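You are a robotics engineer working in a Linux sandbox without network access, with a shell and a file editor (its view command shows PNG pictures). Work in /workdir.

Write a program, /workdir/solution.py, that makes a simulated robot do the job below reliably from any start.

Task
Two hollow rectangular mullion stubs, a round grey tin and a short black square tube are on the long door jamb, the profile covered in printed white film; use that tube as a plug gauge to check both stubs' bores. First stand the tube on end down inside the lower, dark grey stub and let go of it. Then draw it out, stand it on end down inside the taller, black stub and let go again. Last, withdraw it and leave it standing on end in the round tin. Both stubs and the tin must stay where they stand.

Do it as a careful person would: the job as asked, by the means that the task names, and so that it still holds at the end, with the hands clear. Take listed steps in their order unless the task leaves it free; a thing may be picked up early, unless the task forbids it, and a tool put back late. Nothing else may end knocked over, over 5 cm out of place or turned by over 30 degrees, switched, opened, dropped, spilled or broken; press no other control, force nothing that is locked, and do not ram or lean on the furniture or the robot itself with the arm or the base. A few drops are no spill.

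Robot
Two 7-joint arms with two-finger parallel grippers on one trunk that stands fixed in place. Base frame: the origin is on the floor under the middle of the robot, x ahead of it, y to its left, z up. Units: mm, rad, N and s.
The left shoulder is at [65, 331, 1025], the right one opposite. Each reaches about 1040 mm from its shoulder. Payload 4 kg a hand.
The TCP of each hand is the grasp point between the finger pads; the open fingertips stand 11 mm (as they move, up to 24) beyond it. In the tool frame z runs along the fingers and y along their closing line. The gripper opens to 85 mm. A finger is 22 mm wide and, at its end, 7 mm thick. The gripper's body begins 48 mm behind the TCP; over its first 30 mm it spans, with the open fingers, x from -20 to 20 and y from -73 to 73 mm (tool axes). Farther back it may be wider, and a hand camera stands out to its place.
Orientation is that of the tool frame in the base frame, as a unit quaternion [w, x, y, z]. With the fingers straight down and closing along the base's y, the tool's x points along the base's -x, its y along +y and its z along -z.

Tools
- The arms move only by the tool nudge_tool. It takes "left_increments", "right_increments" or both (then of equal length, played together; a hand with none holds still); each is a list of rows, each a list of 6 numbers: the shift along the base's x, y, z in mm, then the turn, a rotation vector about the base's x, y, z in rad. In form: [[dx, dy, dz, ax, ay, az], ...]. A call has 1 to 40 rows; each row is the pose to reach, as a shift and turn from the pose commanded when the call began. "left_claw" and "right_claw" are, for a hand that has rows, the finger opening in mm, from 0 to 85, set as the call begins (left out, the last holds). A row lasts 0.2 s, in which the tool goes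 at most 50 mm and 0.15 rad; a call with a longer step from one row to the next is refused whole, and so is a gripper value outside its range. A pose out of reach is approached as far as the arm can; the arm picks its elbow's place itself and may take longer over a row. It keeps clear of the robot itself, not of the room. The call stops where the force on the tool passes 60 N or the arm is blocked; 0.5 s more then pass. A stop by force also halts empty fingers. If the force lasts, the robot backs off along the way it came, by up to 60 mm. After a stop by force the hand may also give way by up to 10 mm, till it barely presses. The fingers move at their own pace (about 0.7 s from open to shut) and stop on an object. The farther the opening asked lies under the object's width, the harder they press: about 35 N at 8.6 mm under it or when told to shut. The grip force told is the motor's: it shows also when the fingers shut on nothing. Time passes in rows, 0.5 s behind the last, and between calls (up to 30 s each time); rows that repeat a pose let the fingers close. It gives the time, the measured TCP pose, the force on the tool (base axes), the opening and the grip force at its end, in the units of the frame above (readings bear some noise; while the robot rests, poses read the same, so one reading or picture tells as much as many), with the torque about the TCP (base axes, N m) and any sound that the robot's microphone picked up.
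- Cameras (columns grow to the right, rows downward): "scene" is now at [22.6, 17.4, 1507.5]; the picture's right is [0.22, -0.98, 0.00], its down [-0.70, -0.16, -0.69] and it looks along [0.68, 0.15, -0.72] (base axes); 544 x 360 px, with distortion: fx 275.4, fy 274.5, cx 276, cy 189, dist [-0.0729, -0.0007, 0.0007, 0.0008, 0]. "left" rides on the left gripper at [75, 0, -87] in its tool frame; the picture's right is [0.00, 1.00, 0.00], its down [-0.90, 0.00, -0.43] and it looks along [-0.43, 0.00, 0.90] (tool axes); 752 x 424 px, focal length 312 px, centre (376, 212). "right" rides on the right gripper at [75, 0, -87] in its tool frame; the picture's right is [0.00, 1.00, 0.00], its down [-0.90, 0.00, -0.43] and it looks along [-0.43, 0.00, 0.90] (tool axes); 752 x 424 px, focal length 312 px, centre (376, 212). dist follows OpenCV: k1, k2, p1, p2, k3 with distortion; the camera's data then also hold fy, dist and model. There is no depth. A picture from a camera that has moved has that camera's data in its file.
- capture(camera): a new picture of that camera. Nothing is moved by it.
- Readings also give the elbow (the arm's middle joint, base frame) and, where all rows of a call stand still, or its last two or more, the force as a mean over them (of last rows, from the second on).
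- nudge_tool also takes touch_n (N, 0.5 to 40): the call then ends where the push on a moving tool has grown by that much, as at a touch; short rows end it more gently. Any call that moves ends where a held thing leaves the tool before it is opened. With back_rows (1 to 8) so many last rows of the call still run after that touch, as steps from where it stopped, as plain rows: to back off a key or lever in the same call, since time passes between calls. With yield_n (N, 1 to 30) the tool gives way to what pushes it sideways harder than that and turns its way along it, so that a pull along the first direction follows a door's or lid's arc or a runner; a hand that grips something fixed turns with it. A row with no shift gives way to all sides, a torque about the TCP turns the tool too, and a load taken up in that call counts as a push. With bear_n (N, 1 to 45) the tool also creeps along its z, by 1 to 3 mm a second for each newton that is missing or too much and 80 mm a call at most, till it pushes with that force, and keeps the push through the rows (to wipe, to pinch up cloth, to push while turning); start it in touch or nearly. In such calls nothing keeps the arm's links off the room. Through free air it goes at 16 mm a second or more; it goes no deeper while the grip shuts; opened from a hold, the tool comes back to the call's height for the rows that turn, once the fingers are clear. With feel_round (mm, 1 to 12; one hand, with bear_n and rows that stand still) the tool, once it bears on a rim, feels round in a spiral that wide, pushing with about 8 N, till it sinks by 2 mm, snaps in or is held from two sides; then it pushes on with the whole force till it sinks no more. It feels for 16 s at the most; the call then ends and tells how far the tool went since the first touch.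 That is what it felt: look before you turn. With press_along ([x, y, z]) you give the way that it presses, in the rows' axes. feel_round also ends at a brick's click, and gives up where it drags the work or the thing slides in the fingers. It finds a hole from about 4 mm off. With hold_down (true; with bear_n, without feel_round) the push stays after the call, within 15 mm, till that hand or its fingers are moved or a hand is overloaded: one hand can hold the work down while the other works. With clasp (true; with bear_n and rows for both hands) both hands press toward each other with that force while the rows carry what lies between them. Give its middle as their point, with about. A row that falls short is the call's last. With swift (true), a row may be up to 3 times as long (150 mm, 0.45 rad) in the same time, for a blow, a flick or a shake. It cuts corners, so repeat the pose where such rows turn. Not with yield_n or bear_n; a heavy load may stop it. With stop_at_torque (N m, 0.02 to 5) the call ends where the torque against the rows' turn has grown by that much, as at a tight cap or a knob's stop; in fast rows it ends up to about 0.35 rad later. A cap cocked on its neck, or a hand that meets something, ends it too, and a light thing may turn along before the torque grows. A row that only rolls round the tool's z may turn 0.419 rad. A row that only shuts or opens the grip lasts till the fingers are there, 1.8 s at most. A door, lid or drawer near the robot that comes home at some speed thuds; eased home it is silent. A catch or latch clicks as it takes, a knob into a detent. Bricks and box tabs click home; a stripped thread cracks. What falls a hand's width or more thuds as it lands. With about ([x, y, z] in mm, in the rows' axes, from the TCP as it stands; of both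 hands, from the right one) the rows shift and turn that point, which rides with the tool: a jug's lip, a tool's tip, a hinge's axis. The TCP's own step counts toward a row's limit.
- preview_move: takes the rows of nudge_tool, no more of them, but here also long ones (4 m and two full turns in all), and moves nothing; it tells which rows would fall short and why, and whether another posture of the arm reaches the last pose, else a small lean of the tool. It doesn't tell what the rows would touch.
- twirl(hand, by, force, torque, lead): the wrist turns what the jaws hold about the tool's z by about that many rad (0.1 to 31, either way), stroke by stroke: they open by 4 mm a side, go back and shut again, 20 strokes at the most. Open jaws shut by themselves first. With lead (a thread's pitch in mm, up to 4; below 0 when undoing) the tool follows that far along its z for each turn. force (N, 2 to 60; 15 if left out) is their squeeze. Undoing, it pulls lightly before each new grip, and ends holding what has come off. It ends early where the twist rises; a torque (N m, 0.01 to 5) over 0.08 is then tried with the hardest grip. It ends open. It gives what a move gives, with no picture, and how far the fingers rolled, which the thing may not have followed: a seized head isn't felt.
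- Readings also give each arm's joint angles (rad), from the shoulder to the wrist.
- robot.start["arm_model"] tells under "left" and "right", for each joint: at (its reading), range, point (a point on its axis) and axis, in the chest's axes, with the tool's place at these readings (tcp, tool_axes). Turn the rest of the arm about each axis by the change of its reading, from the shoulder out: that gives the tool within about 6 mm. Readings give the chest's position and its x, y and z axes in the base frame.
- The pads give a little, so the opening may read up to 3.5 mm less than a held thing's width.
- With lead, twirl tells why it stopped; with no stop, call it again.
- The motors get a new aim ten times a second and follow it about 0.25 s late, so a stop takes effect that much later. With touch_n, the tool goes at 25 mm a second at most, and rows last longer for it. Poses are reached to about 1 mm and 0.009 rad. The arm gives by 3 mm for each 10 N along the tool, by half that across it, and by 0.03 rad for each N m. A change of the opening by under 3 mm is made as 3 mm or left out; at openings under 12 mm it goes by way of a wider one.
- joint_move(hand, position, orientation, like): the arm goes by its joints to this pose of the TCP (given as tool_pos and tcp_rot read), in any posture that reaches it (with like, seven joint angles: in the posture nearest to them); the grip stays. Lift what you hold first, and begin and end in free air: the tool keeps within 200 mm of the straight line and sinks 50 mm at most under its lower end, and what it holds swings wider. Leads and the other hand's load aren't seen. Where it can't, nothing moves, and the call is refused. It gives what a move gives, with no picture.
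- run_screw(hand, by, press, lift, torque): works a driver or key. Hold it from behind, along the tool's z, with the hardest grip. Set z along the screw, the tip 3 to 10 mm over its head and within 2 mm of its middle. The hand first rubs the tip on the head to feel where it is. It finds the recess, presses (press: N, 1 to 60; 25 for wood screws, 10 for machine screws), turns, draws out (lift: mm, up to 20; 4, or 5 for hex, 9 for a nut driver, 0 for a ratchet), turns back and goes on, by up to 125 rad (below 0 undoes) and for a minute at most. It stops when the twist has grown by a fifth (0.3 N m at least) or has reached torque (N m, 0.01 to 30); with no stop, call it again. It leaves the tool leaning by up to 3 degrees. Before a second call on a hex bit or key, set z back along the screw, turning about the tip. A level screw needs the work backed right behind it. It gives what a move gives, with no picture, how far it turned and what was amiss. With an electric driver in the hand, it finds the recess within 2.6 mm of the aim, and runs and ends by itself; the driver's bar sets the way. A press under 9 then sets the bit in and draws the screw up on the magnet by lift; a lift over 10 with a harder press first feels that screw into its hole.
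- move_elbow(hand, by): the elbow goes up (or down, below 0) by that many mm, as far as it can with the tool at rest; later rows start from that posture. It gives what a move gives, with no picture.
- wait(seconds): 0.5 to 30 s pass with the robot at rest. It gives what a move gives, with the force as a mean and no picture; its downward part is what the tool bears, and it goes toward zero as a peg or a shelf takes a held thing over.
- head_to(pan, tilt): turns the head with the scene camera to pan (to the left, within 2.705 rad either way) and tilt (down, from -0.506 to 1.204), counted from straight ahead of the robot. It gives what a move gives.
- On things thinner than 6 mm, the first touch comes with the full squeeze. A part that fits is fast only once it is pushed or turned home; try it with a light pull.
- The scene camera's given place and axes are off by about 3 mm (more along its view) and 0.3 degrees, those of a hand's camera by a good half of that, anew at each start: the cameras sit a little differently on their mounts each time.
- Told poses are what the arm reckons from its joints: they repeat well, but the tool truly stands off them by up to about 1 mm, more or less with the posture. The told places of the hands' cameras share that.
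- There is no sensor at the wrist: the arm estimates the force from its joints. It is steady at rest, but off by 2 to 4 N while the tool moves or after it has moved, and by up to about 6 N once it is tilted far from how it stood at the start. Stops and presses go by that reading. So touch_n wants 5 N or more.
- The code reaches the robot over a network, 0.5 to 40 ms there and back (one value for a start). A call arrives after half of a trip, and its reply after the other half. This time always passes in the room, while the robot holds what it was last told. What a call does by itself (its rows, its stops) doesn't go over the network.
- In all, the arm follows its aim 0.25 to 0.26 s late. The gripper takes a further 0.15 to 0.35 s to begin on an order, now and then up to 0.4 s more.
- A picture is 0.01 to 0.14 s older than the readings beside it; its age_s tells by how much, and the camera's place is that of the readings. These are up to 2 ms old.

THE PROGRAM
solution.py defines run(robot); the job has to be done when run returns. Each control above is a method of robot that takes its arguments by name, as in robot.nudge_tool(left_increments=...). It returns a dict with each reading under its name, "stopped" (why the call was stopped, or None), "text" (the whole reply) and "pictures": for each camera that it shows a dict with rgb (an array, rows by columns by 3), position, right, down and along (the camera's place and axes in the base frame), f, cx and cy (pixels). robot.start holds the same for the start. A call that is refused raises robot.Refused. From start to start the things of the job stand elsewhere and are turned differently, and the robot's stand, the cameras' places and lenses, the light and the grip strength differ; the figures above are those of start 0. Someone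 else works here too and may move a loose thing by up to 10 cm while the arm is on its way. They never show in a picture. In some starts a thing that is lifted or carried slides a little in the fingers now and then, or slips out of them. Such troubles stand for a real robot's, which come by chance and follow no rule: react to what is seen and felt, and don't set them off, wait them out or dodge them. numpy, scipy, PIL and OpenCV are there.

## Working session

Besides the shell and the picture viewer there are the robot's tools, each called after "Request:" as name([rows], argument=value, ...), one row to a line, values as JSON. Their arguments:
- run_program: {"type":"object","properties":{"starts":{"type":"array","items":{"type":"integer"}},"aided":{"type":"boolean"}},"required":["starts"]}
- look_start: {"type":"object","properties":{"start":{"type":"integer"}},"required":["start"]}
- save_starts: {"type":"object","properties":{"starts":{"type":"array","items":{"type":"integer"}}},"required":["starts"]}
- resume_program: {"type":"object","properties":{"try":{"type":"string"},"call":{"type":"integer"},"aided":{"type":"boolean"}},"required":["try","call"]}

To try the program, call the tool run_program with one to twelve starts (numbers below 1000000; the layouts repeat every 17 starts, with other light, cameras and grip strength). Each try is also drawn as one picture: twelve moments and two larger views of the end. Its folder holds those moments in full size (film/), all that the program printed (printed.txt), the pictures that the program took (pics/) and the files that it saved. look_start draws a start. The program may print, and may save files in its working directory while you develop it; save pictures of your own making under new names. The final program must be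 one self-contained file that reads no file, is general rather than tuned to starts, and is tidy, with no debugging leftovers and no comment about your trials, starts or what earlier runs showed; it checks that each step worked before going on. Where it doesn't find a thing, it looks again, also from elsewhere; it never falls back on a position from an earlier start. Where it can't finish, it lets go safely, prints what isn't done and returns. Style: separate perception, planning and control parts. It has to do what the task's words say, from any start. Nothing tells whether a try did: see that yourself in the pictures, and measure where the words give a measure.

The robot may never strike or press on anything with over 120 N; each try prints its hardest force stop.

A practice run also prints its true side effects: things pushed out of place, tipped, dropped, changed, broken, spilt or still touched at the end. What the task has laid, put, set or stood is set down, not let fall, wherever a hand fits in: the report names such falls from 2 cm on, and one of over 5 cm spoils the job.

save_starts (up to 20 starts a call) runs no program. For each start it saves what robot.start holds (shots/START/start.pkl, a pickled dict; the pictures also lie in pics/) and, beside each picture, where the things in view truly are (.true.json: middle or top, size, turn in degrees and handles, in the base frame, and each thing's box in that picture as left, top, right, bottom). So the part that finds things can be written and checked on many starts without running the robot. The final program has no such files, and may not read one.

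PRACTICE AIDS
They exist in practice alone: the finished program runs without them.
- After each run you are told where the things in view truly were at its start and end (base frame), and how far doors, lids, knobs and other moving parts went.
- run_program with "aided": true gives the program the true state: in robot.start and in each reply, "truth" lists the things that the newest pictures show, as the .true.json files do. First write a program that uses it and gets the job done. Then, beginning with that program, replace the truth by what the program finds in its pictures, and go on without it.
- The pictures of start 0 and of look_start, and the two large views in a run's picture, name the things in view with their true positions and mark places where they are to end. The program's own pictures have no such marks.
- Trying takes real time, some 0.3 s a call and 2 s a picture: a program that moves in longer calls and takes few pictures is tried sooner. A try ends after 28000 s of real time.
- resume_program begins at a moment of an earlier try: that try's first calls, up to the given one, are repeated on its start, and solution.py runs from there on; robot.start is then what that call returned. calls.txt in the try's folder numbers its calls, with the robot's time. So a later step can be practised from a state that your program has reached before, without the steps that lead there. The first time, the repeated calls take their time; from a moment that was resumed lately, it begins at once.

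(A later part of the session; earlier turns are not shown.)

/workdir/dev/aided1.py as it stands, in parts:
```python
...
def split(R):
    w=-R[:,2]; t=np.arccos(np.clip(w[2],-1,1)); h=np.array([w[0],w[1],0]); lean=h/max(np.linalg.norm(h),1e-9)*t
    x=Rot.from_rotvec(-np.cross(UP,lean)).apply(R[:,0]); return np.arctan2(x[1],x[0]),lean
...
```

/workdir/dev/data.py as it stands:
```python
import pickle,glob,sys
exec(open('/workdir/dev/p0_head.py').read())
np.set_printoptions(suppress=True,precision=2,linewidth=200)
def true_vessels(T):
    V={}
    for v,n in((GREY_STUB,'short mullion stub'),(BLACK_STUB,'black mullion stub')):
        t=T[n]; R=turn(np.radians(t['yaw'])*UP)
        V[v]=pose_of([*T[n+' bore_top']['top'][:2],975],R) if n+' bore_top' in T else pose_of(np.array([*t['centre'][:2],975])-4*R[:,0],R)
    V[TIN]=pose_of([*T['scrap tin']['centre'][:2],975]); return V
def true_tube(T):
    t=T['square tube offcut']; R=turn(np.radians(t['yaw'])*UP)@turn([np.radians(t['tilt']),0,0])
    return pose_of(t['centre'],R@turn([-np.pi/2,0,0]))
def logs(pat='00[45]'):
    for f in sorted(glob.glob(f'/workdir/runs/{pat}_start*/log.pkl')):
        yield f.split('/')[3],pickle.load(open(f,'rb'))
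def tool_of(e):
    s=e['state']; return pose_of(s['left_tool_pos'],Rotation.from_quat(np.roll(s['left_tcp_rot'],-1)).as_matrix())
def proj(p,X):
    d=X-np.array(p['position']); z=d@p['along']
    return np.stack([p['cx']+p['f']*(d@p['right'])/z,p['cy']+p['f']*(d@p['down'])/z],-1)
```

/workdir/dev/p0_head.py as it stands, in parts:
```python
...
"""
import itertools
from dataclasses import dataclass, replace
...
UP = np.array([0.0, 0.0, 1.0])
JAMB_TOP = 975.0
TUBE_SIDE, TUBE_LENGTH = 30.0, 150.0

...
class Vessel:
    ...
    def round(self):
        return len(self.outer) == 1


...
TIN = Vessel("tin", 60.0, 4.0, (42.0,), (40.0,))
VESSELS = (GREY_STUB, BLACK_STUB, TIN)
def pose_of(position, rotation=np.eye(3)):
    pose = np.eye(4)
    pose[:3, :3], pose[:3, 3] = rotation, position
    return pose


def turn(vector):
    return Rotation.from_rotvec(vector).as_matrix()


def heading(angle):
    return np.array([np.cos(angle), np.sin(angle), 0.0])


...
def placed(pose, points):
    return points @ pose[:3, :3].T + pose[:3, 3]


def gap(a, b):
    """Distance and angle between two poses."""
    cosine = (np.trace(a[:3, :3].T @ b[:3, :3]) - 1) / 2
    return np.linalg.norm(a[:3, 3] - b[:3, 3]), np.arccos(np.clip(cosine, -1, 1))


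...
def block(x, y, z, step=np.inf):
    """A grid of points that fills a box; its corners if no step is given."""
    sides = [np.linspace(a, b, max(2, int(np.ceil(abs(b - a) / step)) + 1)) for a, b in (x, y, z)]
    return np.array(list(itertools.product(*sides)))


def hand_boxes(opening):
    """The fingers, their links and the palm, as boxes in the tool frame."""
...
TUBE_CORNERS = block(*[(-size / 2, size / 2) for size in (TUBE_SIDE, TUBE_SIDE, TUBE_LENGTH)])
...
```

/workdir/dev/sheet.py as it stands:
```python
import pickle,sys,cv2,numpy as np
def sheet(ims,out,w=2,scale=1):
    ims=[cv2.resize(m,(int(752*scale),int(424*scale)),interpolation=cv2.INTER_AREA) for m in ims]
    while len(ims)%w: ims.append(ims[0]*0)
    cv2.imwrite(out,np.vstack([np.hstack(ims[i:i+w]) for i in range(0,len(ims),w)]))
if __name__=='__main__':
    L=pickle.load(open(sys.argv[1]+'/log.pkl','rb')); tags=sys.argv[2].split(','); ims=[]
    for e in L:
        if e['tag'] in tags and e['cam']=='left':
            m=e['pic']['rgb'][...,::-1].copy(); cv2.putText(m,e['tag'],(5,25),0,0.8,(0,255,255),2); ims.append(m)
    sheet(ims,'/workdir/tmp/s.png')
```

View /workdir/tmp/s.png

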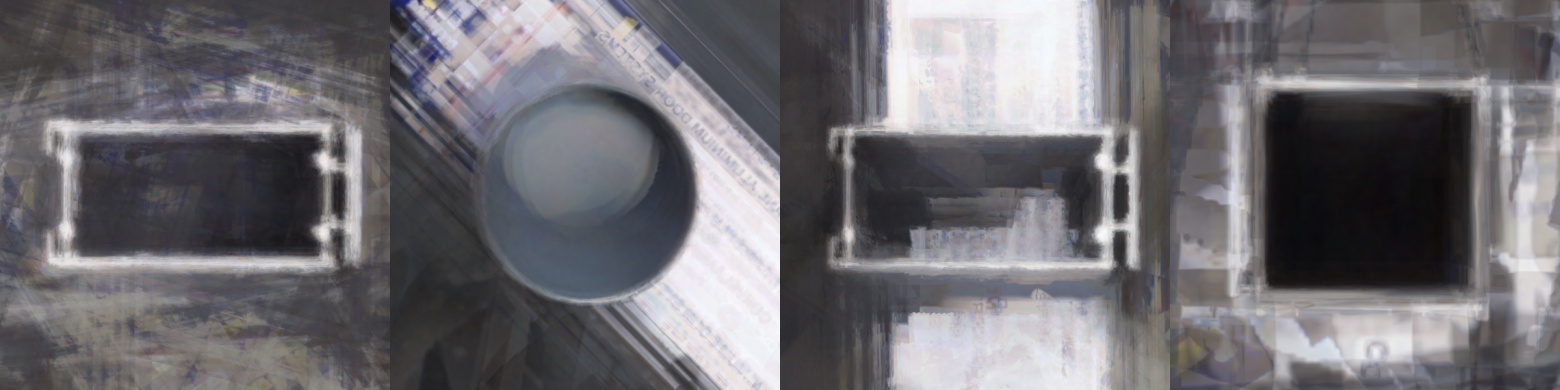

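```bash
cd /workdir/dev && cat > p1_see.py <<'E'
# ======================================================================================
# Perception
# ======================================================================================

LEVEL = (0, 1, 5)       # freedoms of a fit, out of: shifts along x, y, z and turns about them
FREE = (0, 1, 2, 3, 4, 5)
IN_FINGERS = (0, 2, 4)


class View:
    """A hand camera's picture as slopes of brightness, with the part that the hand hides."""

    def __init__(self, picture, tool, opening):
        self.tool = tool
        self.eye = np.array(picture["position"], float)
        axes = np.array([picture["right"], picture["down"], picture["along"]], float)
        self.matrix = np.array([[picture["f"], 0, picture["cx"]], [0, picture["f"], picture["cy"]], [0, 0, 1]]) @ axes
        self.light = np.log(cv2.GaussianBlur(picture["rgb"].max(2).astype(np.float32), (0, 0), 0.8) + 20)
        self.slope = slopes(self.light)
        self.clear = np.zeros(self.light.shape, np.float32)
        self.clear[3:-3, 3:-3] = 1
        for box in hand_boxes(opening):
            self.blank(placed(tool, block(*box)))

    def project(self, points):
        image = (points - self.eye) @ self.matrix.T
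        return image[..., :2] / np.maximum(image[..., 2:], 1.0)

    def blank(self, corners):
        hull = cv2.convexHull(np.clip(self.project(corners), -5000, 5000).astype(np.int32))
        cv2.fillConvexPoly(self.clear, hull, 0)
        cv2.polylines(self.clear, [hull], True, 0, 7)

    def without(self, tube):
        """This view with a tube at that pose blanked out as well."""
        view = copy.copy(self)
        view.clear = self.clear.copy()
        view.blank(placed(tube, TUBE_CORNERS))
        return view

    def from_tool(self):
        """This view in the frame of the tool."""
        view = copy.copy(self)
        view.eye, view.matrix = placed(np.linalg.inv(self.tool), self.eye), self.matrix @ self.tool[:3, :3]
        return view


def slopes(light):
    return np.dstack([cv2.Sobel(light, cv2.CV_32F, *order) / 8 for order in ((1, 0), (0, 1))])


def sample(image, pixels):
    return cv2.remap(image, pixels.astype(np.float32), None, cv2.INTER_LINEAR)


def edge_strength(slope, normal, faint, signed):
    """Near 1 where the brightness clearly rises along the normal (or falls, unless signed), else near 0."""
    cosine = (slope * normal).sum(-1) / np.sqrt((slope ** 2).sum(-1) + faint ** 2)
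    return (np.maximum(cosine, 0) if signed else np.abs(cosine)) ** 3


def edge_line(start, end, bright, step=6.0):
    """Rows of point, tangent and the way to the brighter side, along a straight edge."""
    start, end = np.array(start, float), np.array(end, float)
    length = np.linalg.norm(end - start)
    count = max(2, round(length / step))
    points = start + (np.arange(count)[:, None] + 0.5) / count * (end - start)
    return np.stack(np.broadcast_arrays(points, (end - start) / length, np.array(bright, float)), 1)


class StubShape:
    """A stub shows by the bright saw cut on top of its walls."""
    faint, signed, symmetry = 0.12, True, 1

    def __init__(self, height):
        walls = [((-50, side), (50, side), (0, 1, 0)) for side in (-26.5, 26.5)]
        walls += [((end, -22), (end, 22), (1, 0, 0)) for end in (-50, 50.5, 61)]
        self.rim = np.vstack([edge_line((*a, height) + shift, (*b, height) + shift, -shift / 1.6)
                              for a, b, across in walls for shift in np.outer((-1.6, 1.6), across)])

    def edges(self, eye):
        return self.rim


class TinShape:
    """The tin shows by its rim, its foot, its sides and what is seen of its floor."""
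    faint, signed, symmetry = 0.04, False, 0

    def edges(self, eye):
        out = np.array([heading(angle) for angle in np.arange(40) * np.pi / 20])
        rim, foot, floor = (np.stack([radius * out + level * UP, np.cross(UP, out), out], 1)
                            for radius, level in ((41.5, TIN.height), (TIN.outer[0], 0), (TIN.inner[0], TIN.floor)))
        rays = eye - floor[:, 0]
        at_rim = floor[:, 0] + rays * (TIN.height - TIN.floor) / rays[:, 2:]
        parts = [rim, foot[out @ eye > TIN.outer[0] + 15], floor[np.hypot(*at_rim[:, :2].T) < TIN.inner[0] - 2]]
        if np.hypot(*eye[:2]) > 2.5 * TIN.outer[0]:
            for side in (-1, 1):
                normal = heading(np.arctan2(eye[1], eye[0]) + side * np.arccos(TIN.outer[0] / np.hypot(*eye[:2])))
                parts.append(edge_line(TIN.outer[0] * normal, TIN.outer[0] * normal + TIN.height * UP, normal, 12))
        return np.vstack(parts)


class TubeShape:
    """The tube shows by its dark outline, and by the dark bore inside the bright cut at an end."""
    faint, signed, symmetry = 0.08, True, 2

    def __init__(self, sunk=0.0):
        self.foot = sunk - TUBE_LENGTH / 2     # below this, along its z, the tube is hidden

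    def edges(self, eye):
        half, parts = TUBE_SIDE / 2, []
        faces = [heading(quarter * np.pi / 2) for quarter in range(4)]
        for face, beside in zip(faces, faces[1:] + faces[:1]):
            facing = face @ eye > half
            if facing != (beside @ eye > half):
                corner = half * (face + beside)
                parts.append(edge_line(corner + self.foot * UP, corner + TUBE_LENGTH / 2 * UP, face + beside))
            for end in (UP, -UP) if self.foot <= -TUBE_LENGTH / 2 else (UP,):
                middle, view = end * TUBE_LENGTH / 2, eye - end * TUBE_LENGTH / 2
                if end @ view > 0.25 * np.linalg.norm(view):
                    inside = middle + (half - TUBE_WALL) * face
                    parts.append(edge_line(inside - 11 * beside, inside + 11 * beside, face, 2.5))
                elif facing != (end @ view > 0) or facing:
                    outside = middle + half * face
                    parts.append(edge_line(outside - 13 * beside, outside + 13 * beside, face + end, 3))
        return np.vstack(parts)


SHAPES = {vessel: TinShape() if vessel.round else StubShape(vessel.height) for vessel in VESSELS}


def visible_edges(shape, pose, view):
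    """Places, pixels and picture normals of the shape's edge points in view, and the share in view."""
    edges = shape.edges(placed(np.linalg.inv(pose), view.eye)) @ pose[:3, :3].T
    points = edges[:, 0] + pose[:3, 3]
    pixels = view.project(points)
    tangents, brighter = (view.project(points + edges[:, k]) - pixels for k in (1, 2))
    normals = tangents[:, ::-1] * [1, -1] / (np.linalg.norm(tangents, axis=1, keepdims=True) + 1e-9)
    normals *= np.sign((normals * brighter).sum(1, keepdims=True))
    seen = sample(view.clear, pixels[None])[0] > 0.99
    return points[seen], pixels[seen], normals[seen], seen.mean()


def match(shape, pose, views):
    """How well the views bear out the shape at this pose (0 to 1), and how many whole views of it they give."""
    total = shown = 0.0
    for view in views:
        _, pixels, normals, share = visible_edges(shape, pose, view)
        if share:
            slope = sample(view.slope, pixels[:, None] + np.array([-1, 0, 1])[:, None] * normals[:, None])
            total += share * edge_strength(slope, normals[:, None], shape.faint, shape.signed).max(1).mean()
            shown += share
    return total / max(shown, 1e-9), shown


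def nearest_edges(shape, view, pixels, normals, reach):
    """For each pixel, how far along its normal the picture's edge lies, and how clear that is."""
    offsets = np.arange(-reach, reach + 0.1, 0.5)
    slope = sample(view.slope, pixels[:, None] + offsets[:, None] * normals[:, None])
    strength = edge_strength(slope, normals[:, None], shape.faint, shape.signed)
    rise = np.abs((slope * normals[:, None]).sum(-1))
    crest = np.zeros(rise.shape, bool)
    crest[:, 1:-1] = (rise[:, 1:-1] >= rise[:, :-2]) & (rise[:, 1:-1] >= rise[:, 2:])
    merit = crest * strength * rise ** 0.3 * np.exp(-0.5 * (offsets / reach) ** 2)
    best = merit.argmax(1)
    return offsets[best], (crest * strength)[np.arange(len(best)), best]


def refine(shape, pose, views, freedoms=LEVEL, reaches=(8, 6, 4, 3, 2.5, 2)):
    """Moves the pose till the shape's edges lie on the pictures' edges. Turns are about its origin."""
    freedoms = [k for k in freedoms if shape.symmetry or k < 3]
    for reach in reaches:
        rates, misses, weights = [], [], []
        for view in views:
            points, pixels, normals, share = visible_edges(shape, pose, view)
            if share:
                shifts = np.column_stack([((view.project(points + axis) - pixels) * normals).sum(1)
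                                          for axis in np.eye(3)])
                rates.append(np.hstack([shifts, np.cross(points - pose[:3, 3], shifts) / 60])[:, freedoms])
                miss, weight = nearest_edges(shape, view, pixels, normals, reach)
                misses.append(miss)
                weights.append(weight)
        if not rates:
            break
        rates, misses, weights = np.vstack(rates), np.concatenate(misses), np.concatenate(weights)
        step = np.zeros(6)
        for _ in range(6):
            trust = weights / (1 + ((misses - rates @ step[freedoms]) / (0.25 * reach + 0.3)) ** 2) ** 2
            step[freedoms] = np.linalg.solve((rates.T * trust) @ rates + 0.3 * np.eye(len(freedoms)),
                                             rates.T @ (trust * misses))
        pose = pose_of(pose[:3, 3] + step[:3], turn(step[3:] / 60) @ pose[:3, :3])
    return pose


def proposals(shape, pose, views, span, count):
    """The likeliest poses of the shape, turned about the vertical and shifted level by up to span."""
    cell, directions = 2.5, 32
    local = np.linalg.inv(pose)
    edges = np.vstack([shape.edges(placed(local, pose[:3, 3] + (side, side, 600))) for side in (-250, 250)])
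    edges = edges[np.unique(edges.reshape(len(edges), -1).round(2), axis=0, return_index=True)[1]] @ pose[:3, :3].T
    edges = edges[np.abs(edges[:, 1, 2]) < 0.1]
    points, normals = edges[:, 0], np.cross(edges[:, 1], UP)
    normals *= np.sign((normals * edges[:, 2]).sum(1, keepdims=True))
    levels, level_of = np.unique(points[:, 2].round(), return_inverse=True)
    inner, margin = int(span / cell), int(np.hypot(*points[:, :2].T).max() / cell) + 2
    ticks = np.arange(-2 * (inner + margin), 2 * (inner + margin) + 1) * cell / 2
    plane = np.stack(np.broadcast_arrays(ticks, ticks[:, None], 0.0), -1) + pose[:3, 3]
    maps = []
    for level in levels:
        total, shown = 0.0, 0.5
        for view in views:
            pixels = view.project(plane + level * UP)
            clear = cv2.erode(sample(view.clear, pixels), np.ones((3, 3))) > 0.99
            slope = slopes(sample(view.light, pixels)) * clear[..., None]
            slope /= np.sqrt((slope ** 2).sum(-1, keepdims=True) + np.float32(shape.faint) ** 2)
            cosines = [slope @ heading(2 * np.pi * k / directions)[:2].astype(np.float32) for k in range(directions)]
            total += np.array([cv2.dilate(cosine if shape.signed else np.abs(cosine), np.ones((3, 3)))[::2, ::2]
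                               for cosine in cosines]).clip(0) ** 3
            shown += clear[::2, ::2]
        maps.append((total / shown).astype(np.float32))
    yaws = np.arange(0, 2 * np.pi / shape.symmetry, np.radians(3)) if shape.symmetry else np.zeros(1)
    size = 2 * inner + 1
    scores = np.zeros((len(yaws), size, size), np.float32)
    for score, yaw in zip(scores, yaws):
        cells = np.rint(points @ turn(yaw * UP).T / cell).astype(int) + margin
        bins = np.rint((np.arctan2(normals[:, 1], normals[:, 0]) + yaw) * directions / (2 * np.pi)).astype(int)
        for (column, row, _), level, direction in zip(cells, level_of, bins % directions):
            score += maps[level][direction, row:row + size, column:column + size]
    best = scores.max(0)
    peaks = np.argwhere((best == cv2.dilate(best, np.ones((7, 7)))) & (best > 0))
    peaks = peaks[np.argsort(-best[tuple(peaks.T)])[:count]]
    return [pose_of(pose[:3, 3] + [(column - inner) * cell, (row - inner) * cell, 0],
                    turn(yaws[scores[:, row, column].argmax()] * UP) @ pose[:3, :3]) for row, column in peaks]


E
sed -i 's/^import itertools/import copy\nimport itertools/; s/^TUBE_SIDE, TUBE_LENGTH = 30.0, 150.0/TUBE_SIDE, TUBE_LENGTH, TUBE_WALL = 30.0, 150.0, 1.5/' p0_head.py
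cat > t6.py <<'E'
from data import *
import time
exec(open('p1_see.py').read())
def view(e): return View(e['pic'],tool_of(e),e['state']['left_gripper_width'])
LY=pose_of([450,250,990],turn([0,np.pi/2,0]))
if __name__=='__main__':
  for n,L in logs():
    vs=[view(e) for e in L if e['tag'].startswith('survey')]; T=L[1]['truth']; V=true_vessels(T); o=[]; t0=time.time()
    for nm,shape,base,tr in [(v.name[:3],SHAPES[v],pose_of([450,250,975]),V[v]) for v in VESSELS]+[('tube',TubeShape(),LY,true_tube(T))]:
        C=[refine(shape,p,vs) for p in proposals(shape,base,vs,350,8)]
        R=[(*match(shape,p,vs),np.linalg.norm(p[:3,3]-tr[:3,3]),k) for k,p in enumerate(C)]
        g=max([r for r in R if r[2]<8],default=(0,0,99,-1)); b=max([r for r in R if r[2]>=8],default=(0,0,0,0))
        o.append(f'{nm} #{g[3]} {g[0]:.2f}/{g[1]:.1f} e{g[2]:.1f} x {b[0]:.2f}/{b[1]:.1f} @{b[2]:3.0f}')
    print(f'{n[9:]:3s}',' | '.join(o),f'{time.time()-t0:.0f}s')
E
python3 t6.py
```

```text
0   gre #0 0.66/1.4 e5.0 x 0.36/2.0 @149 | bla #0 0.61/2.0 e3.0 x 0.52/2.0 @  9 | tin #0 0.78/2.0 e3.5 x 0.47/1.2 @464 | tube #0 0.73/1.6 e5.0 x 0.45/2.0 @ 92 5s
1   gre #0 0.63/1.4 e2.7 x 0.34/2.0 @ 95 | bla #0 0.64/2.0 e2.1 x 0.44/1.3 @ 92 | tin #0 0.72/2.0 e3.2 x 0.43/1.7 @395 | tube #0 0.80/1.6 e2.0 x 0.39/2.0 @185 4s
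10  gre #0 0.53/2.0 e3.4 x 0.32/1.4 @ 53 | bla #0 0.59/2.0 e1.7 x 0.49/2.0 @ 12 | tin #0 0.63/1.4 e1.3 x 0.45/2.0 @358 | tube #0 0.59/2.0 e2.5 x 0.43/1.9 @114 4s
12  gre #1 0.58/1.0 e3.1 x 0.55/2.0 @114 | bla #0 0.59/2.0 e2.9 x 0.33/1.0 @111 | tin #0 0.73/2.0 e1.8 x 0.46/2.0 @313 | tube #0 0.49/1.9 e3.8 x 0.38/1.7 @251 4s
15  gre #0 0.45/2.0 e5.3 x 0.35/1.8 @104 | bla #0 0.42/1.8 e3.9 x 0.29/2.0 @ 93 | tin #0 0.70/1.5 e0.7 x 0.36/1.5 @343 | tube #0 0.62/1.6 e2.0 x 0.41/2.0 @241 4s
16  gre #0 0.48/1.0 e2.4 x 0.34/1.7 @503 | bla #0 0.41/2.0 e3.5 x 0.30/1.8 @316 | tin #0 0.63/2.0 e1.1 x 0.47/2.0 @344 | tube #0 0.52/1.9 e1.4 x 0.40/1.8 @242 4s
2   gre #0 0.57/2.0 e1.2 x 0.39/1.8 @ 93 | bla #0 0.58/1.7 e2.8 x 0.35/2.0 @ 88 | tin #0 0.74/2.0 e3.5 x 0.38/1.9 @143 | tube #0 0.73/1.8 e3.2 x 0.50/2.0 @ 58 4s
5   gre #0 0.62/1.5 e3.2 x 0.33/2.0 @ 53 | bla #0 0.61/2.0 e3.1 x 0.51/2.0 @ 13 | tin #0 0.74/2.0 e4.1 x 0.43/2.0 @292 | tube #0 0.62/1.8 e0.4 x 0.41/2.0 @191 4s
6   gre #0 0.63/1.5 e0.7 x 0.36/2.0 @130 | bla #0 0.60/2.0 e0.8 x 0.38/1.5 @121 | tin #0 0.67/1.9 e1.3 x 0.43/2.0 @103 | tube #0 0.73/1.9 e2.8 x 0.44/2.0 @ 51 4s
7   gre #0 0.57/2.0 e2.1 x 0.41/2.0 @ 80 | bla #0 0.67/2.0 e1.9 x 0.30/2.0 @ 79 | tin #0 0.65/1.8 e0.5 x 0.40/2.0 @343 | tube #0 0.65/2.0 e1.3 x 0.40/2.0 @195 4s
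8   gre #0 0.62/2.0 e3.4 x 0.39/1.5 @ 56 | bla #0 0.65/2.0 e3.7 x 0.30/2.0 @153 | tin #0 0.69/1.8 e4.4 x 0.46/2.0 @255 | tube #0 0.79/2.0 e3.5 x 0.48/1.9 @ 23 4s
9   gre #0 0.44/2.0 e2.9 x 0.39/1.6 @217 | bla #0 0.53/1.5 e3.3 x 0.33/2.0 @ 63 | tin #0 0.62/1.5 e5.1 x 0.42/2.0 @ 93 | tube #0 0.58/2.0 e2.6 x 0.39/2.0 @175 4s
104 gre #0 0.59/2.0 e0.7 x 0.40/1.8 @ 92 | bla #0 0.63/1.7 e1.4 x 0.32/2.0 @ 89 | tin #0 0.75/2.0 e3.9 x 0.38/2.0 @374 | tube #0 0.72/1.8 e2.4 x 0.50/2.0 @ 59 4s
20  gre #0 0.48/2.0 e2.2 x 0.36/2.0 @144 | bla #0 0.41/2.0 e3.3 x 0.28/2.0 @125 | tin #0 0.68/1.6 e4.6 x 0.50/2.0 @338 | tube #0 0.55/2.0 e5.0 x 0.44/2.0 @217 4s
205 gre #0 0.58/1.4 e2.6 x 0.31/2.0 @ 92 | bla #0 0.58/2.0 e2.2 x 0.48/2.0 @ 11 | tin #0 0.69/2.0 e4.8 x 0.41/1.7 @394 | tube #0 0.63/1.6 e2.6 x 0.37/2.0 @111 4s
21  gre #0 0.62/1.0 e2.6 x 0.43/2.0 @126 | bla #0 0.62/2.0 e3.3 x 0.40/1.0 @136 | tin #0 0.76/2.0 e1.1 x 0.45/2.0 @338 | tube #0 0.68/1.9 e1.1 x 0.44/2.0 @124 4s
28  gre #0 0.49/2.0 e3.5 x 0.37/2.0 @192 | bla #0 0.49/2.0 e0.4 x 0.31/1.9 @ 15 | tin #0 0.66/1.8 e0.7 x 0.46/2.0 @147 | tube #0 0.64/2.0 e2.3 x 0.46/2.0 @ 35 4s
30  gre #0 0.59/2.0 e3.4 x 0.35/2.0 @118 | bla #0 0.61/2.0 e3.2 x 0.49/2.0 @ 13 | tin #0 0.73/2.0 e3.6 x 0.48/2.0 @270 | tube #0 0.72/2.0 e3.6 x 0.47/2.0 @204 4s
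306 gre #0 0.53/1.5 e5.0 x 0.34/2.0 @154 | bla #0 0.56/2.0 e3.6 x 0.37/1.5 @138 | tin #0 0.73/2.0 e2.1 x 0.43/2.0 @ 79 | tube #0 0.71/1.6 e5.8 x 0.44/2.0 @ 87 4s
31  gre #0 0.51/2.0 e4.4 x 0.37/2.0 @135 | bla #0 0.53/2.0 e4.1 x 0.29/2.0 @122 | tin #0 0.69/1.6 e2.7 x 0.40/2.0 @326 | tube #0 0.65/2.0 e2.7 x 0.50/2.0 @ 19 4s
33  gre #0 0.63/1.0 e2.4 x 0.35/1.5 @ 54 | bla #0 0.59/2.0 e2.2 x 0.41/1.0 @147 | tin #0 0.74/2.0 e1.8 x 0.45/1.7 @409 | tube #0 0.63/1.9 e2.9 x 0.46/1.9 @ 15 4s
407 gre #0 0.64/1.0 e1.0 x 0.40/2.0 @151 | bla #0 0.55/2.0 e2.2 x 0.35/1.0 @145 | tin #0 0.76/2.0 e1.5 x 0.44/2.0 @330 | tube #0 0.68/1.9 e1.5 x 0.46/1.9 @ 16 4s
```

```bash
cd /workdir/dev && cat > t7.py <<'E'
from t6 import *
from scipy.optimize import least_squares
# per start: fit camera mount correction so that all views agree with truth
for n,L in logs():
    obs=[]
    for e in L:
        if e['cam']!='left' or not e['tag'][:5] in('surve','ready','hover'): continue
        vw=view(e); V=true_vessels(e['truth']); tube=true_tube(e['truth']); vw=vw.without(tube)
        for v in VESSELS:
            p=refine(SHAPES[v],V[v],[vw]); m,sh=match(SHAPES[v],p,[vw])
            if sh>0.6 and m>0.5: obs.append((vw,p[:3,3]+v.height*UP,V[v][:3,3]+v.height*UP,e))
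    def res(x):
        o=[]
        for vw,seen,true,e in obs:
            R=vw.tool[:3,:3]; eye=vw.eye+R@x[:3]; d=R@turn(x[3:]/300)@R.T@(seen-vw.eye)
            o+=list((eye+d*(true[2]-eye[2])/d[2]-true)[:2])
        return np.r_[o,x/np.array([3,3,3,2,2,2])]
    r=least_squares(res,np.zeros(6),loss='soft_l1')
    e0=res(np.zeros(6))[:-6].reshape(-1,2); e1=r.fun[:-6].reshape(-1,2)
    print(f'{n[9:]:3s}',len(obs),'raw rms',np.sqrt((e0**2).sum(1).mean()).round(1),'max',np.hypot(*e0.T).max().round(1),'fit rms',np.sqrt((e1**2).sum(1).mean()).round(1),'mean',e1.mean(0).round(1),'t',r.x[:3].round(1),'deg',np.degrees(r.x[3:]/300).round(2),'f',L[0]['pic']['f'])
E
python3 t7.py
```

```text
0   10 raw rms 3.6 max 6.3 fit rms 0.9 mean [ 0.1 -0. ] t [-2.4 -0.6  0.7] deg [-0.07 -0.19  0.27] f 312.3
1   9 raw rms 2.7 max 4.5 fit rms 1.5 mean [ 0.3 -0.9] t [-1.5  0.2  0.9] deg [-0.03 -0.09 -0.05] f 312.3
10  6 raw rms 2.0 max 3.1 fit rms 0.6 mean [-0.  -0.1] t [ 0.  -1.  -0.9] deg [-0.02 -0.14  0.19] f 312.3
12  6 raw rms 3.1 max 5.1 fit rms 0.9 mean [ 0.4 -0.1] t [-0.6  0.2 -1.7] deg [-0.25  0.04 -0.01] f 312.3
15  6 raw rms 3.4 max 6.1 fit rms 1.3 mean [0.2 0.5] t [-2.1  0.2 -3.7] deg [-0.24  0.37  0.08] f 312.3
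16  2 raw rms 3.2 max 4.4 fit rms 0.4 mean [-0.  0.] t [ 0.7  0.1 -1.8] deg [ 0.09 -0.01  0.29] f 312.3
2   10 raw rms 3.5 max 5.5 fit rms 2.4 mean [0.3 0.3] t [ 2.3 -0.3 -0.8] deg [0.05 0.02 0.04] f 312.3
5   8 raw rms 3.0 max 5.5 fit rms 1.2 mean [-0.3 -0.3] t [-0.9 -0.1 -0.7] deg [-0.12 -0.2   0.2 ] f 312.3
6   8 raw rms 1.4 max 2.7 fit rms 1.0 mean [0.  0.2] t [ 0.7  0.2 -0.5] deg [0.01 0.04 0.08] f 312.3
7   10 raw rms 2.1 max 3.4 fit rms 1.2 mean [ 0.2 -0.5] t [-2.2 -1.7 -0.7] deg [-0.1   0.29  0.07] f 312.3
8   10 raw rms 3.3 max 4.3 fit rms 1.1 mean [ 0.1 -0.3] t [-0.1 -1.7  0. ] deg [ 0.09 -0.27  0.13] f 312.3
9   6 raw rms 3.7 max 5.7 fit rms 0.9 mean [-0.   0.2] t [ 1.8  1.2 -5.3] deg [ 0.32 -0.05  0.17] f 312.3
104 15 raw rms 2.1 max 3.9 fit rms 1.9 mean [ 0.4 -0.2] t [ 1.   0.1 -0.1] deg [-0.07  0.04  0.23] f 312.3
20  6 raw rms 4.1 max 4.8 fit rms 0.7 mean [-0.1 -0.1] t [ 2.2 -3.1 -2.2] deg [-0.17  0.24 -0.04] f 312.3
205 7 raw rms 2.6 max 3.6 fit rms 1.6 mean [-0.  -0.1] t [-1.8 -0.1 -1.7] deg [-0.09  0.18  0.03] f 312.3
21  14 raw rms 2.0 max 3.4 fit rms 1.5 mean [0.1 0.1] t [ 0.9 -0.9  2.3] deg [-0.03 -0.49 -0.01] f 312.3
28  16 raw rms 2.8 max 4.8 fit rms 1.6 mean [-0.3  0.7] t [-1.7 -2.2 -0.9] deg [-0.28  0.1   0.25] f 312.3
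30  21 raw rms 2.5 max 3.9 fit rms 1.3 mean [-0.4 -0.6] t [ 0.8 -0.6  0.7] deg [ 0.08 -0.19  0.39] f 312.3
306 15 raw rms 3.4 max 5.9 fit rms 1.2 mean [-0.   0.1] t [-0.   1.2 -1.1] deg [-0.21 -0.23  0.12] f 312.3
31  16 raw rms 3.5 max 6.1 fit rms 1.7 mean [ 0.8 -0.1] t [-1.5  1.3 -1.1] deg [-0.07 -0.08  0.1 ] f 312.3
33  14 raw rms 1.9 max 3.5 fit rms 0.9 mean [-0.1  0.2] t [ 0.9 -0.5 -0.3] deg [-0.22 -0.33  0.04] f 312.3
407 15 raw rms 1.3 max 2.8 fit rms 0.9 mean [-0.  -0.2] t [ 0.6 -0.8 -0.9] deg [-0.18 -0.08 -0.05] f 312.3
```

```bash
cd /workdir/dev && cat > draw.py <<'E'
from t6 import *
from sheet import sheet
def overlay(e,items,txt=''):
    m=e['pic']['rgb'][...,::-1].copy()
    for shape,pose,vw,col in items:
        _,px,nr,sh=visible_edges(shape,pose,vw)
        if not sh: continue
        st=edge_strength(sample(vw.slope,px[:,None]+np.array([-1,0,1])[:,None]*nr[:,None]),nr[:,None],shape.faint,shape.signed).max(1)
        for p,s in zip(px,st): cv2.circle(m,tuple(np.rint(p*8).astype(int)),12,col if s>.4 else (0,0,255),-1,cv2.LINE_AA,3)
    cv2.putText(m,e['tag']+' '+txt,(5,410),0,0.7,(0,255,255),2); return m
if __name__=='__main__':
    ims=[]
    for a in sys.argv[1:]:
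        r,tag=a.split(':'); L=pickle.load(open(glob.glob(f'/workdir/runs/00{r[0]}_start{r[2:]}/log.pkl')[0],'rb'))
        e=[x for x in L if x['tag']==tag][0]; vw=view(e); V=true_vessels(e['truth']); tube=true_tube(e['truth']); w=vw.without(tube)
        ims.append(overlay(e,[(TubeShape(),tube,vw,(0,255,0))]+[(SHAPES[v],V[v],w,(255,255,0)) for v in VESSELS],r))
    sheet(ims,'/workdir/tmp/s.png')
E
python3 draw.py 5_20:sight2 5_306:sight1 5_20:over3 5_20:over4 5_20:ready3 5_306:away3
```

```text
(no output)
```

View /workdir/tmp/s.png

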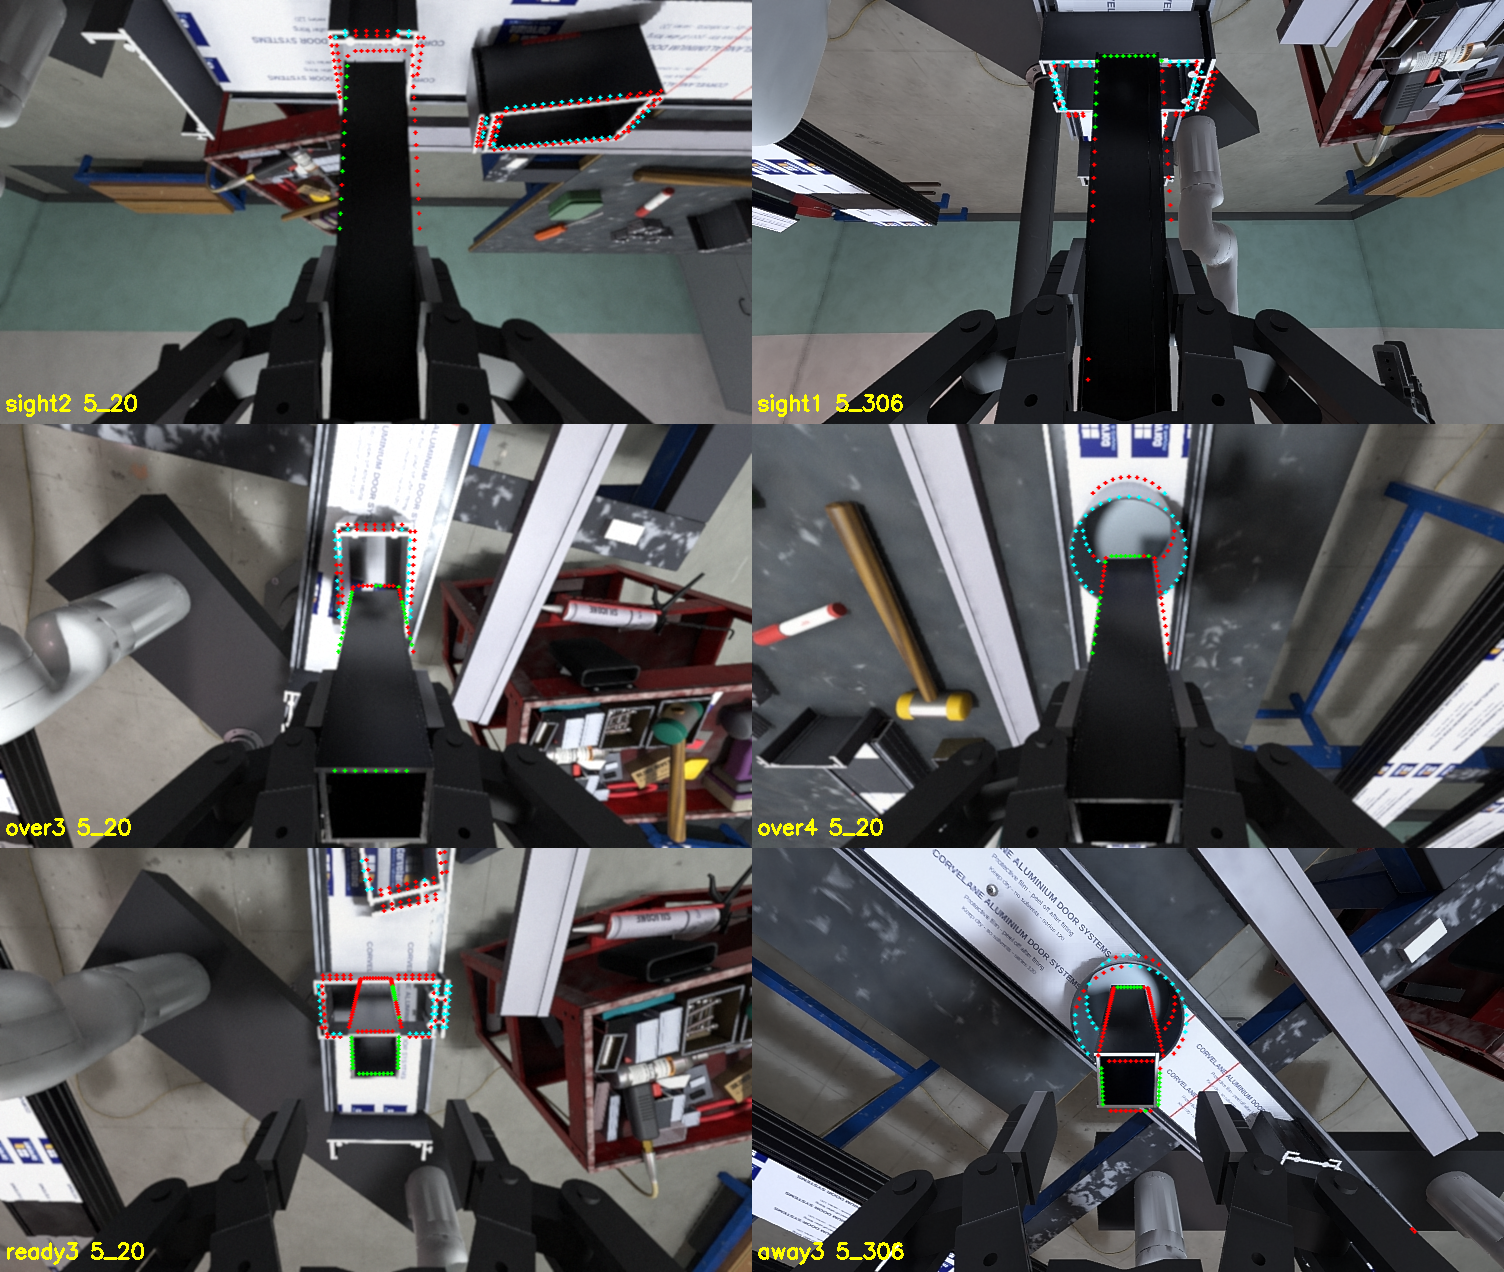

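```bash
cd /workdir/dev && cat > t8.py <<'E'
from t6 import *
import re
def which(e):
    V=true_vessels(e['truth']); tube=true_tube(e['truth'])
    return min(VESSELS,key=lambda v:np.linalg.norm((V[v][:3,3]-tube[:3,3])[:2]))
def facing(tube,tool):
    # tube frame: z up along the tube, x toward the camera side
    best=None
    for f in(0,np.pi):
        for q in range(4):
            p=tube@pose_of(np.zeros(3),turn([f,0,0])@turn(q*np.pi/2*UP)); s=p[2,2]+p[:3,1]@-tool[:3,1]
            if best is None or s>best[0]: best=(s,p)
    return best[1]
rng=np.random.default_rng(0); E=[]
for n,L in logs('005'):
    for e in L:
        if not e['tag'].startswith('sight'): continue
        tube=true_tube(e['truth'])
        if abs(tube[2,2])<.9: continue
        e2=[x for x in L if x['tag']=='over'+e['tag'][5:]][0]; v=which(e2); V=true_vessels(e['truth'])[v]
        vw=view(e); tube=facing(tube,vw.tool); inv=np.linalg.inv(vw.tool)
        nom=inv@tube; nom[:3,:3]=nom[:3,:3]; g=pose_of(nom[:3,3]+nom[:3,2]*5+nom[:3,0]*2,turn([0,.04,0])@nom[:3,:3])
        ft=vw.from_tool(); sh=TubeShape()
        h=refine(sh,g,[ft],(0,1,2,4),(16,12,8,6,4,3,2)); mh=match(sh,h,[ft])
        foot=lambda p:placed(p,np.array([0,0,-75.]))
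        held=vw.tool@h; w=vw.without(held); V0=pose_of(V[:3,3]+rng.normal(0,2.5,3)*[1,1,0],V[:3,:3])
        a=refine(SHAPES[v],V0,[w],LEVEL,(12,8,6,4,3,2)); b=refine(SHAPES[v],a,[w],(0,1,2,5),(4,3,2,2))
        R=tube[:3,:3].copy()
        ea=(a[:3,3]-V[:3,3])@R; eb=(b[:3,3]-V[:3,3])@R; et=(foot(held)-foot(tube))@R
        E.append([*ea[:2],*(ea-et)[:2],*(eb-et)[:2]])
        print(f'{n[9:]:3s}',e['tag'],v.name[:3],'held',np.round(mh,2),'err',et.round(1),'pitch',np.degrees(gap(held,tube)[1]).round(1),'| lvl',np.round(match(SHAPES[v],a,[w]),2),ea[:2].round(1),'| z',np.round(match(SHAPES[v],b,[w])[0],2),eb.round(1),'rel',(eb-et)[:2].round(1))
E=np.array(E); print('rms',np.sqrt((E**2).mean(0)),'max',np.abs(E).max(0))
E
python3 t8.py
```

```text
104 sight1 gre held [0.91 0.54] err [-3.8  0.1 -0.8] pitch 0.0 | lvl [0.28 0.36] [-2.5 -0.3] | z 0.29 [-3.8  0.  -1.7] rel [-0.1 -0.1]
104 sight2 bla held [0.54 0.39] err [10.3 -0.5  4.7] pitch 10.7 | lvl [0.51 0.48] [-2.3  0.1] | z 0.53 [-2.8  0.4 -5.4] rel [-13.1   0.8]
104 sight3 tin held [0.77 0.53] err [-1.9  0.3 -0.7] pitch 0.7 | lvl [0.62 0.75] [-1.4  0.5] | z 0.6 [-1.1  0.6  1. ] rel [0.8 0.3]
20  sight2 gre held [0.87 0.62] err [-10.7   2.4  -3.1] pitch 2.4 | lvl [0.2  0.43] [0.5 2.1] | z 0.21 [-0.1  2.2 -0.6] rel [10.6 -0.2]
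20  sight3 bla held [0.47 0.49] err [ 0.9 -1.1  2.6] pitch 1.7 | lvl [0.36 0.49] [-4.5 -0.4] | z 0.41 [-4.8 -0.2 -2.3] rel [-5.7  0.9]
20  sight4 tin held [0.74 0.41] err [-2.2  0.8 -0.8] pitch 2.9 | lvl [0.6  0.75] [-0.8  0.1] | z 0.59 [-0.3 -0.   1.5] rel [ 1.9 -0.8]
205 sight1 gre held [0.76 0.76] err [ 1.5  0.3 -2.4] pitch 3.5 | lvl [0.51 0.65] [3.  0.7] | z 0.58 [ 1.1 -0.1 -2.1] rel [-0.3 -0.4]
205 sight2 bla held [0.62 0.41] err [ 4.1 -0.6 10.4] pitch 1.4 | lvl [0.21 0.48] [ 0.2 -2.1] | z 0.21 [ 0.  -2.2 -0.3] rel [-4.1 -1.6]
205 sight3 tin held [0.62 0.49] err [1.2 0.7 2.6] pitch 1.7 | lvl [0.62 0.71] [2.2 1.3] | z 0.59 [ 1.8  1.6 -1.8] rel [0.6 0.9]
21  sight2 gre held [0.68 0.57] err [-2.1  0.3 -3.4] pitch 0.8 | lvl [0.69 0.65] [2.4 0.5] | z 0.72 [ 0.4 -0.1 -2. ] rel [ 2.6 -0.5]
21  sight3 bla held [0.55 0.49] err [ 1.9 -0.1  0.6] pitch 2.7 | lvl [0.53 0.51] [-0.9 -0.4] | z 0.54 [-1.6  0.  -5.6] rel [-3.5  0.1]
21  sight4 tin held [0.5  0.49] err [ 0.2 -0.3  4. ] pitch 0.2 | lvl [0.67 0.69] [ 0.8 -0.6] | z 0.65 [ 0.6 -1.  -1.9] rel [ 0.4 -0.8]
28  sight2 gre held [0.88 0.57] err [-3.3 -1.5 -5.3] pitch 0.0 | lvl [0.26 0.56] [ 1.1 -1.4] | z 0.3 [-0.4 -1.  -2.9] rel [2.9 0.5]
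28  sight3 bla held [0.65 0.49] err [ 1.5 -1.1  2.2] pitch 1.8 | lvl [0.34 0.65] [ 0.7 -1.5] | z 0.41 [ 0.6 -0.6 -5.7] rel [-0.9  0.5]
28  sight4 tin held [0.67 0.53] err [-0.1 -1.1 -1.1] pitch 1.0 | lvl [0.72 0.74] [ 3.3 -1.7] | z 0.72 [ 3.3 -1.5  0.3] rel [ 3.4 -0.4]
30  sight2 gre held [0.93 0.57] err [-2.4 -0.5 -2. ] pitch 1.2 | lvl [0.28 0.36] [-0.2 -1. ] | z 0.26 [-1.4 -1.3 -1.7] rel [ 1.  -0.8]
30  sight3 bla held [0.52 0.49] err [ 0.4 -1.   3.3] pitch 1.4 | lvl [0.42 0.55] [ 4.6 -1.1] | z 0.45 [ 4.  -0.5 -6.3] rel [3.6 0.5]
30  sight4 tin held [0.88 0.52] err [-1.1 -0.7 -0.1] pitch 0.1 | lvl [0.69 0.72] [ 1.6 -0.2] | z 0.69 [ 1.6 -0.2 -0.4] rel [2.7 0.5]
306 sight1 gre held [0.84 0.57] err [-0.7  1.9 -2. ] pitch 0.9 | lvl [0.61 0.65] [2.1 1.6] | z 0.77 [-2.2  0.8 -4.5] rel [-1.5 -1.1]
306 sight2 bla held [0.66 0.39] err [4.3 1.6 8.4] pitch 3.6 | lvl [0.45 0.52] [0.8 1.1] | z 0.58 [ 0.1  2.1 -7.3] rel [-4.2  0.5]
306 sight3 tin held [0.63 0.53] err [ 0.3  1.9 -2.8] pitch 0.5 | lvl [0.65 0.69] [1.1 2.2] | z 0.63 [1.3 2.5 2.2] rel [1.  0.6]
31  sight2 gre held [0.91 0.62] err [-3.4  2.  -3.8] pitch 0.5 | lvl [0.23 0.38] [0.5 2.6] | z 0.23 [ 0.4  2.5 -0.1] rel [3.8 0.5]
31  sight3 bla held [0.59 0.52] err [2.9 1.5 1.5] pitch 1.6 | lvl [0.42 0.64] [1.5 2.5] | z 0.48 [ 1.2  1.7 -6.2] rel [-1.7  0.2]
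31  sight4 tin held [0.71 0.57] err [ 0.5  1.8 -3.9] pitch 0.5 | lvl [0.63 0.74] [1.  2.5] | z 0.65 [ 0.3  2.9 -2.5] rel [-0.2  1. ]
33  sight2 gre held [0.8  0.59] err [-3.   0.7 -3.1] pitch 0.4 | lvl [0.58 0.65] [1.8 1.3] | z 0.73 [-2.3  0.6 -4.2] rel [ 0.7 -0.2]
33  sight3 bla held [0.56 0.51] err [2.1 0.9 5.5] pitch 2.2 | lvl [0.42 0.52] [0.6 2.2] | z 0.52 [-0.1  1.3 -6.8] rel [-2.2  0.4]
33  sight4 tin held [0.51 0.51] err [0.8 0.8 1.9] pitch 1.4 | lvl [0.75 0.71] [1.1 0.7] | z 0.76 [ 0.9  0.5 -1. ] rel [ 0.1 -0.3]
407 sight2 gre held [0.8  0.57] err [-3.6  0.7 -3.1] pitch 0.8 | lvl [0.66 0.64] [0.1 0.6] | z 0.71 [-3.5  0.1 -3.6] rel [ 0.2 -0.6]
407 sight3 bla held [0.62 0.51] err [1.3 0.5 4.6] pitch 2.1 | lvl [0.42 0.55] [-1.2  1.4] | z 0.58 [-1.8  0.5 -7.4] rel [-3.1  0. ]
407 sight4 tin held [0.54 0.49] err [0.3 0.6 3.4] pitch 1.0 | lvl [0.78 0.69] [ 0.1 -0.3] | z 0.78 [ 0.2 -0.3 -0.1] rel [-0.1 -1. ]
rms [1.89 1.4  4.11 0.62 3.88 0.67] max [ 4.59  2.57 12.54  1.56 13.12  1.64]
```

```bash
cd /workdir/dev && cat > t9.py <<'E'
from t6 import *
acc={}
def prof(p,pose,z,axis,pos,r=6):
    t=np.arange(-r,r+.01,.1); s=np.linspace(-20,20,21) if axis==1 else np.linspace(-6,6,13)
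    X=np.zeros((len(s),len(t),3)); X[...,axis]=pos+t; X[...,1-axis]=s[:,None]; X[...,2]=z
    uv=proj(p,placed(pose,X)).astype(np.float32)
    if uv.min()<2 or uv[...,0].max()>750 or uv[...,1].max()>300: return None
    g=cv2.remap(p['rgb'].max(2).astype(np.float32),uv[...,0],uv[...,1],cv2.INTER_CUBIC).mean(0); d=np.gradient(g)
    a,b=d.argmax(),d.argmin()
    if d[a]<2.5 or d[b]>-2.5 or b<a or b-a>45: return None
    return pos+(t[a]+t[b])/2,t[b]-t[a]
for n,L in logs():
    for e in L:
        if e['tag'][:5] in('surve','ready','hover','lifte'):
            V=true_vessels(e['truth'])
            for v in VESSELS[:2]:
                P=refine(SHAPES[v],V[v],[view(e)])
                r={k:prof(e['pic'],P,v.height,*k) for k in((1,-26.5),(1,26.5),(0,-50),(0,50),(0,61))}
                for nm,a,b in(('W',(1,-26.5),(1,26.5)),('L',(0,-50),(0,50)),('Lbar',(0,-50),(0,61))):
                    if r[a] and r[b]: acc.setdefault((v.name,nm),[]).append((r[b][0]-r[a][0],r[a][1],r[b][1],e['pic']['position'][2]))
for k,a in sorted(acc.items()):
    a=np.array(a); lo=a[:,3]<1260
    print(k,len(a),np.median(a[lo],0),np.median(a[~lo],0),a[:,0].std().round(2))
T=L[0]['truth']
for k in T:
    if 'stub' in k or 'tin' in k or 'tube' in k: print({a:b for a,b in T[k].items() if a not in('box',)})
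E
python3 t9.py
```

```text
('black stub', 'L') 94 [  99.6    2.8    3.1 1238.3] [  99.55    2.9     3.2  1332.2 ] 1.06
('black stub', 'Lbar') 72 [ 108.62    2.8     3.35 1239.05] [ 108.7    2.9    3.6 1292. ] 1.22
('black stub', 'W') 69 [  51.45    2.7     2.7  1208.  ] [  51.25    2.75    2.85 1332.25] 0.5
('grey stub', 'L') 74 [  99.62    2.7     3.05 1253.15] [  99.65    2.95    3.1  1332.15] 0.61
('grey stub', 'Lbar') 72 [ 108.65    2.85    3.8  1252.8 ] [ 108.75    2.9     3.8  1291.85] 0.79
('grey stub', 'W') 26 [  51.25    2.25    2.25 1253.7 ] [  50.9     2.4     2.6  1291.35] 0.85
{'name': 'square tube offcut', 'centre': [441.0, 284.0, 990.0], 'size': [30.0, 150.0, 30.0], 'yaw': -28.0, 'tilt': 0, 'foot_top_z': [975.0, 1005.0]}
{'name': 'short mullion stub bore', 'top': [252.0, 41.0, 975.0], 'size': [94.0, 48.0], 'yaw': -44.0}
{'name': 'black mullion stub bore', 'top': [376.0, 137.0, 975.0], 'size': [94.0, 48.0], 'yaw': -150.0}
{'name': 'scrap tin', 'top': [579.0, 390.0, 979.0], 'size': [56.0, 56.0], 'yaw': -131.0}
{'name': 'black mullion stub', 'centre': [373.0, 135.0, 1007.0], 'size': [116.0, 54.0, 65.0], 'yaw': -150.0, 'tilt': 0, 'foot_top_z': [975.0, 1040.0]}
{'name': 'short mullion stub', 'centre': [255.0, 38.0, 997.0], 'size': [116.0, 54.0, 45.0], 'yaw': -44.0, 'tilt': 0, 'foot_top_z': [975.0, 1020.0]}
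{'name': 'scrap tin', 'centre': [579.0, 390.0, 1005.0], 'size': [86.0, 84.0, 60.0], 'yaw': -131.0, 'tilt': 0, 'foot_top_z': [975.0, 1035.0]}
```

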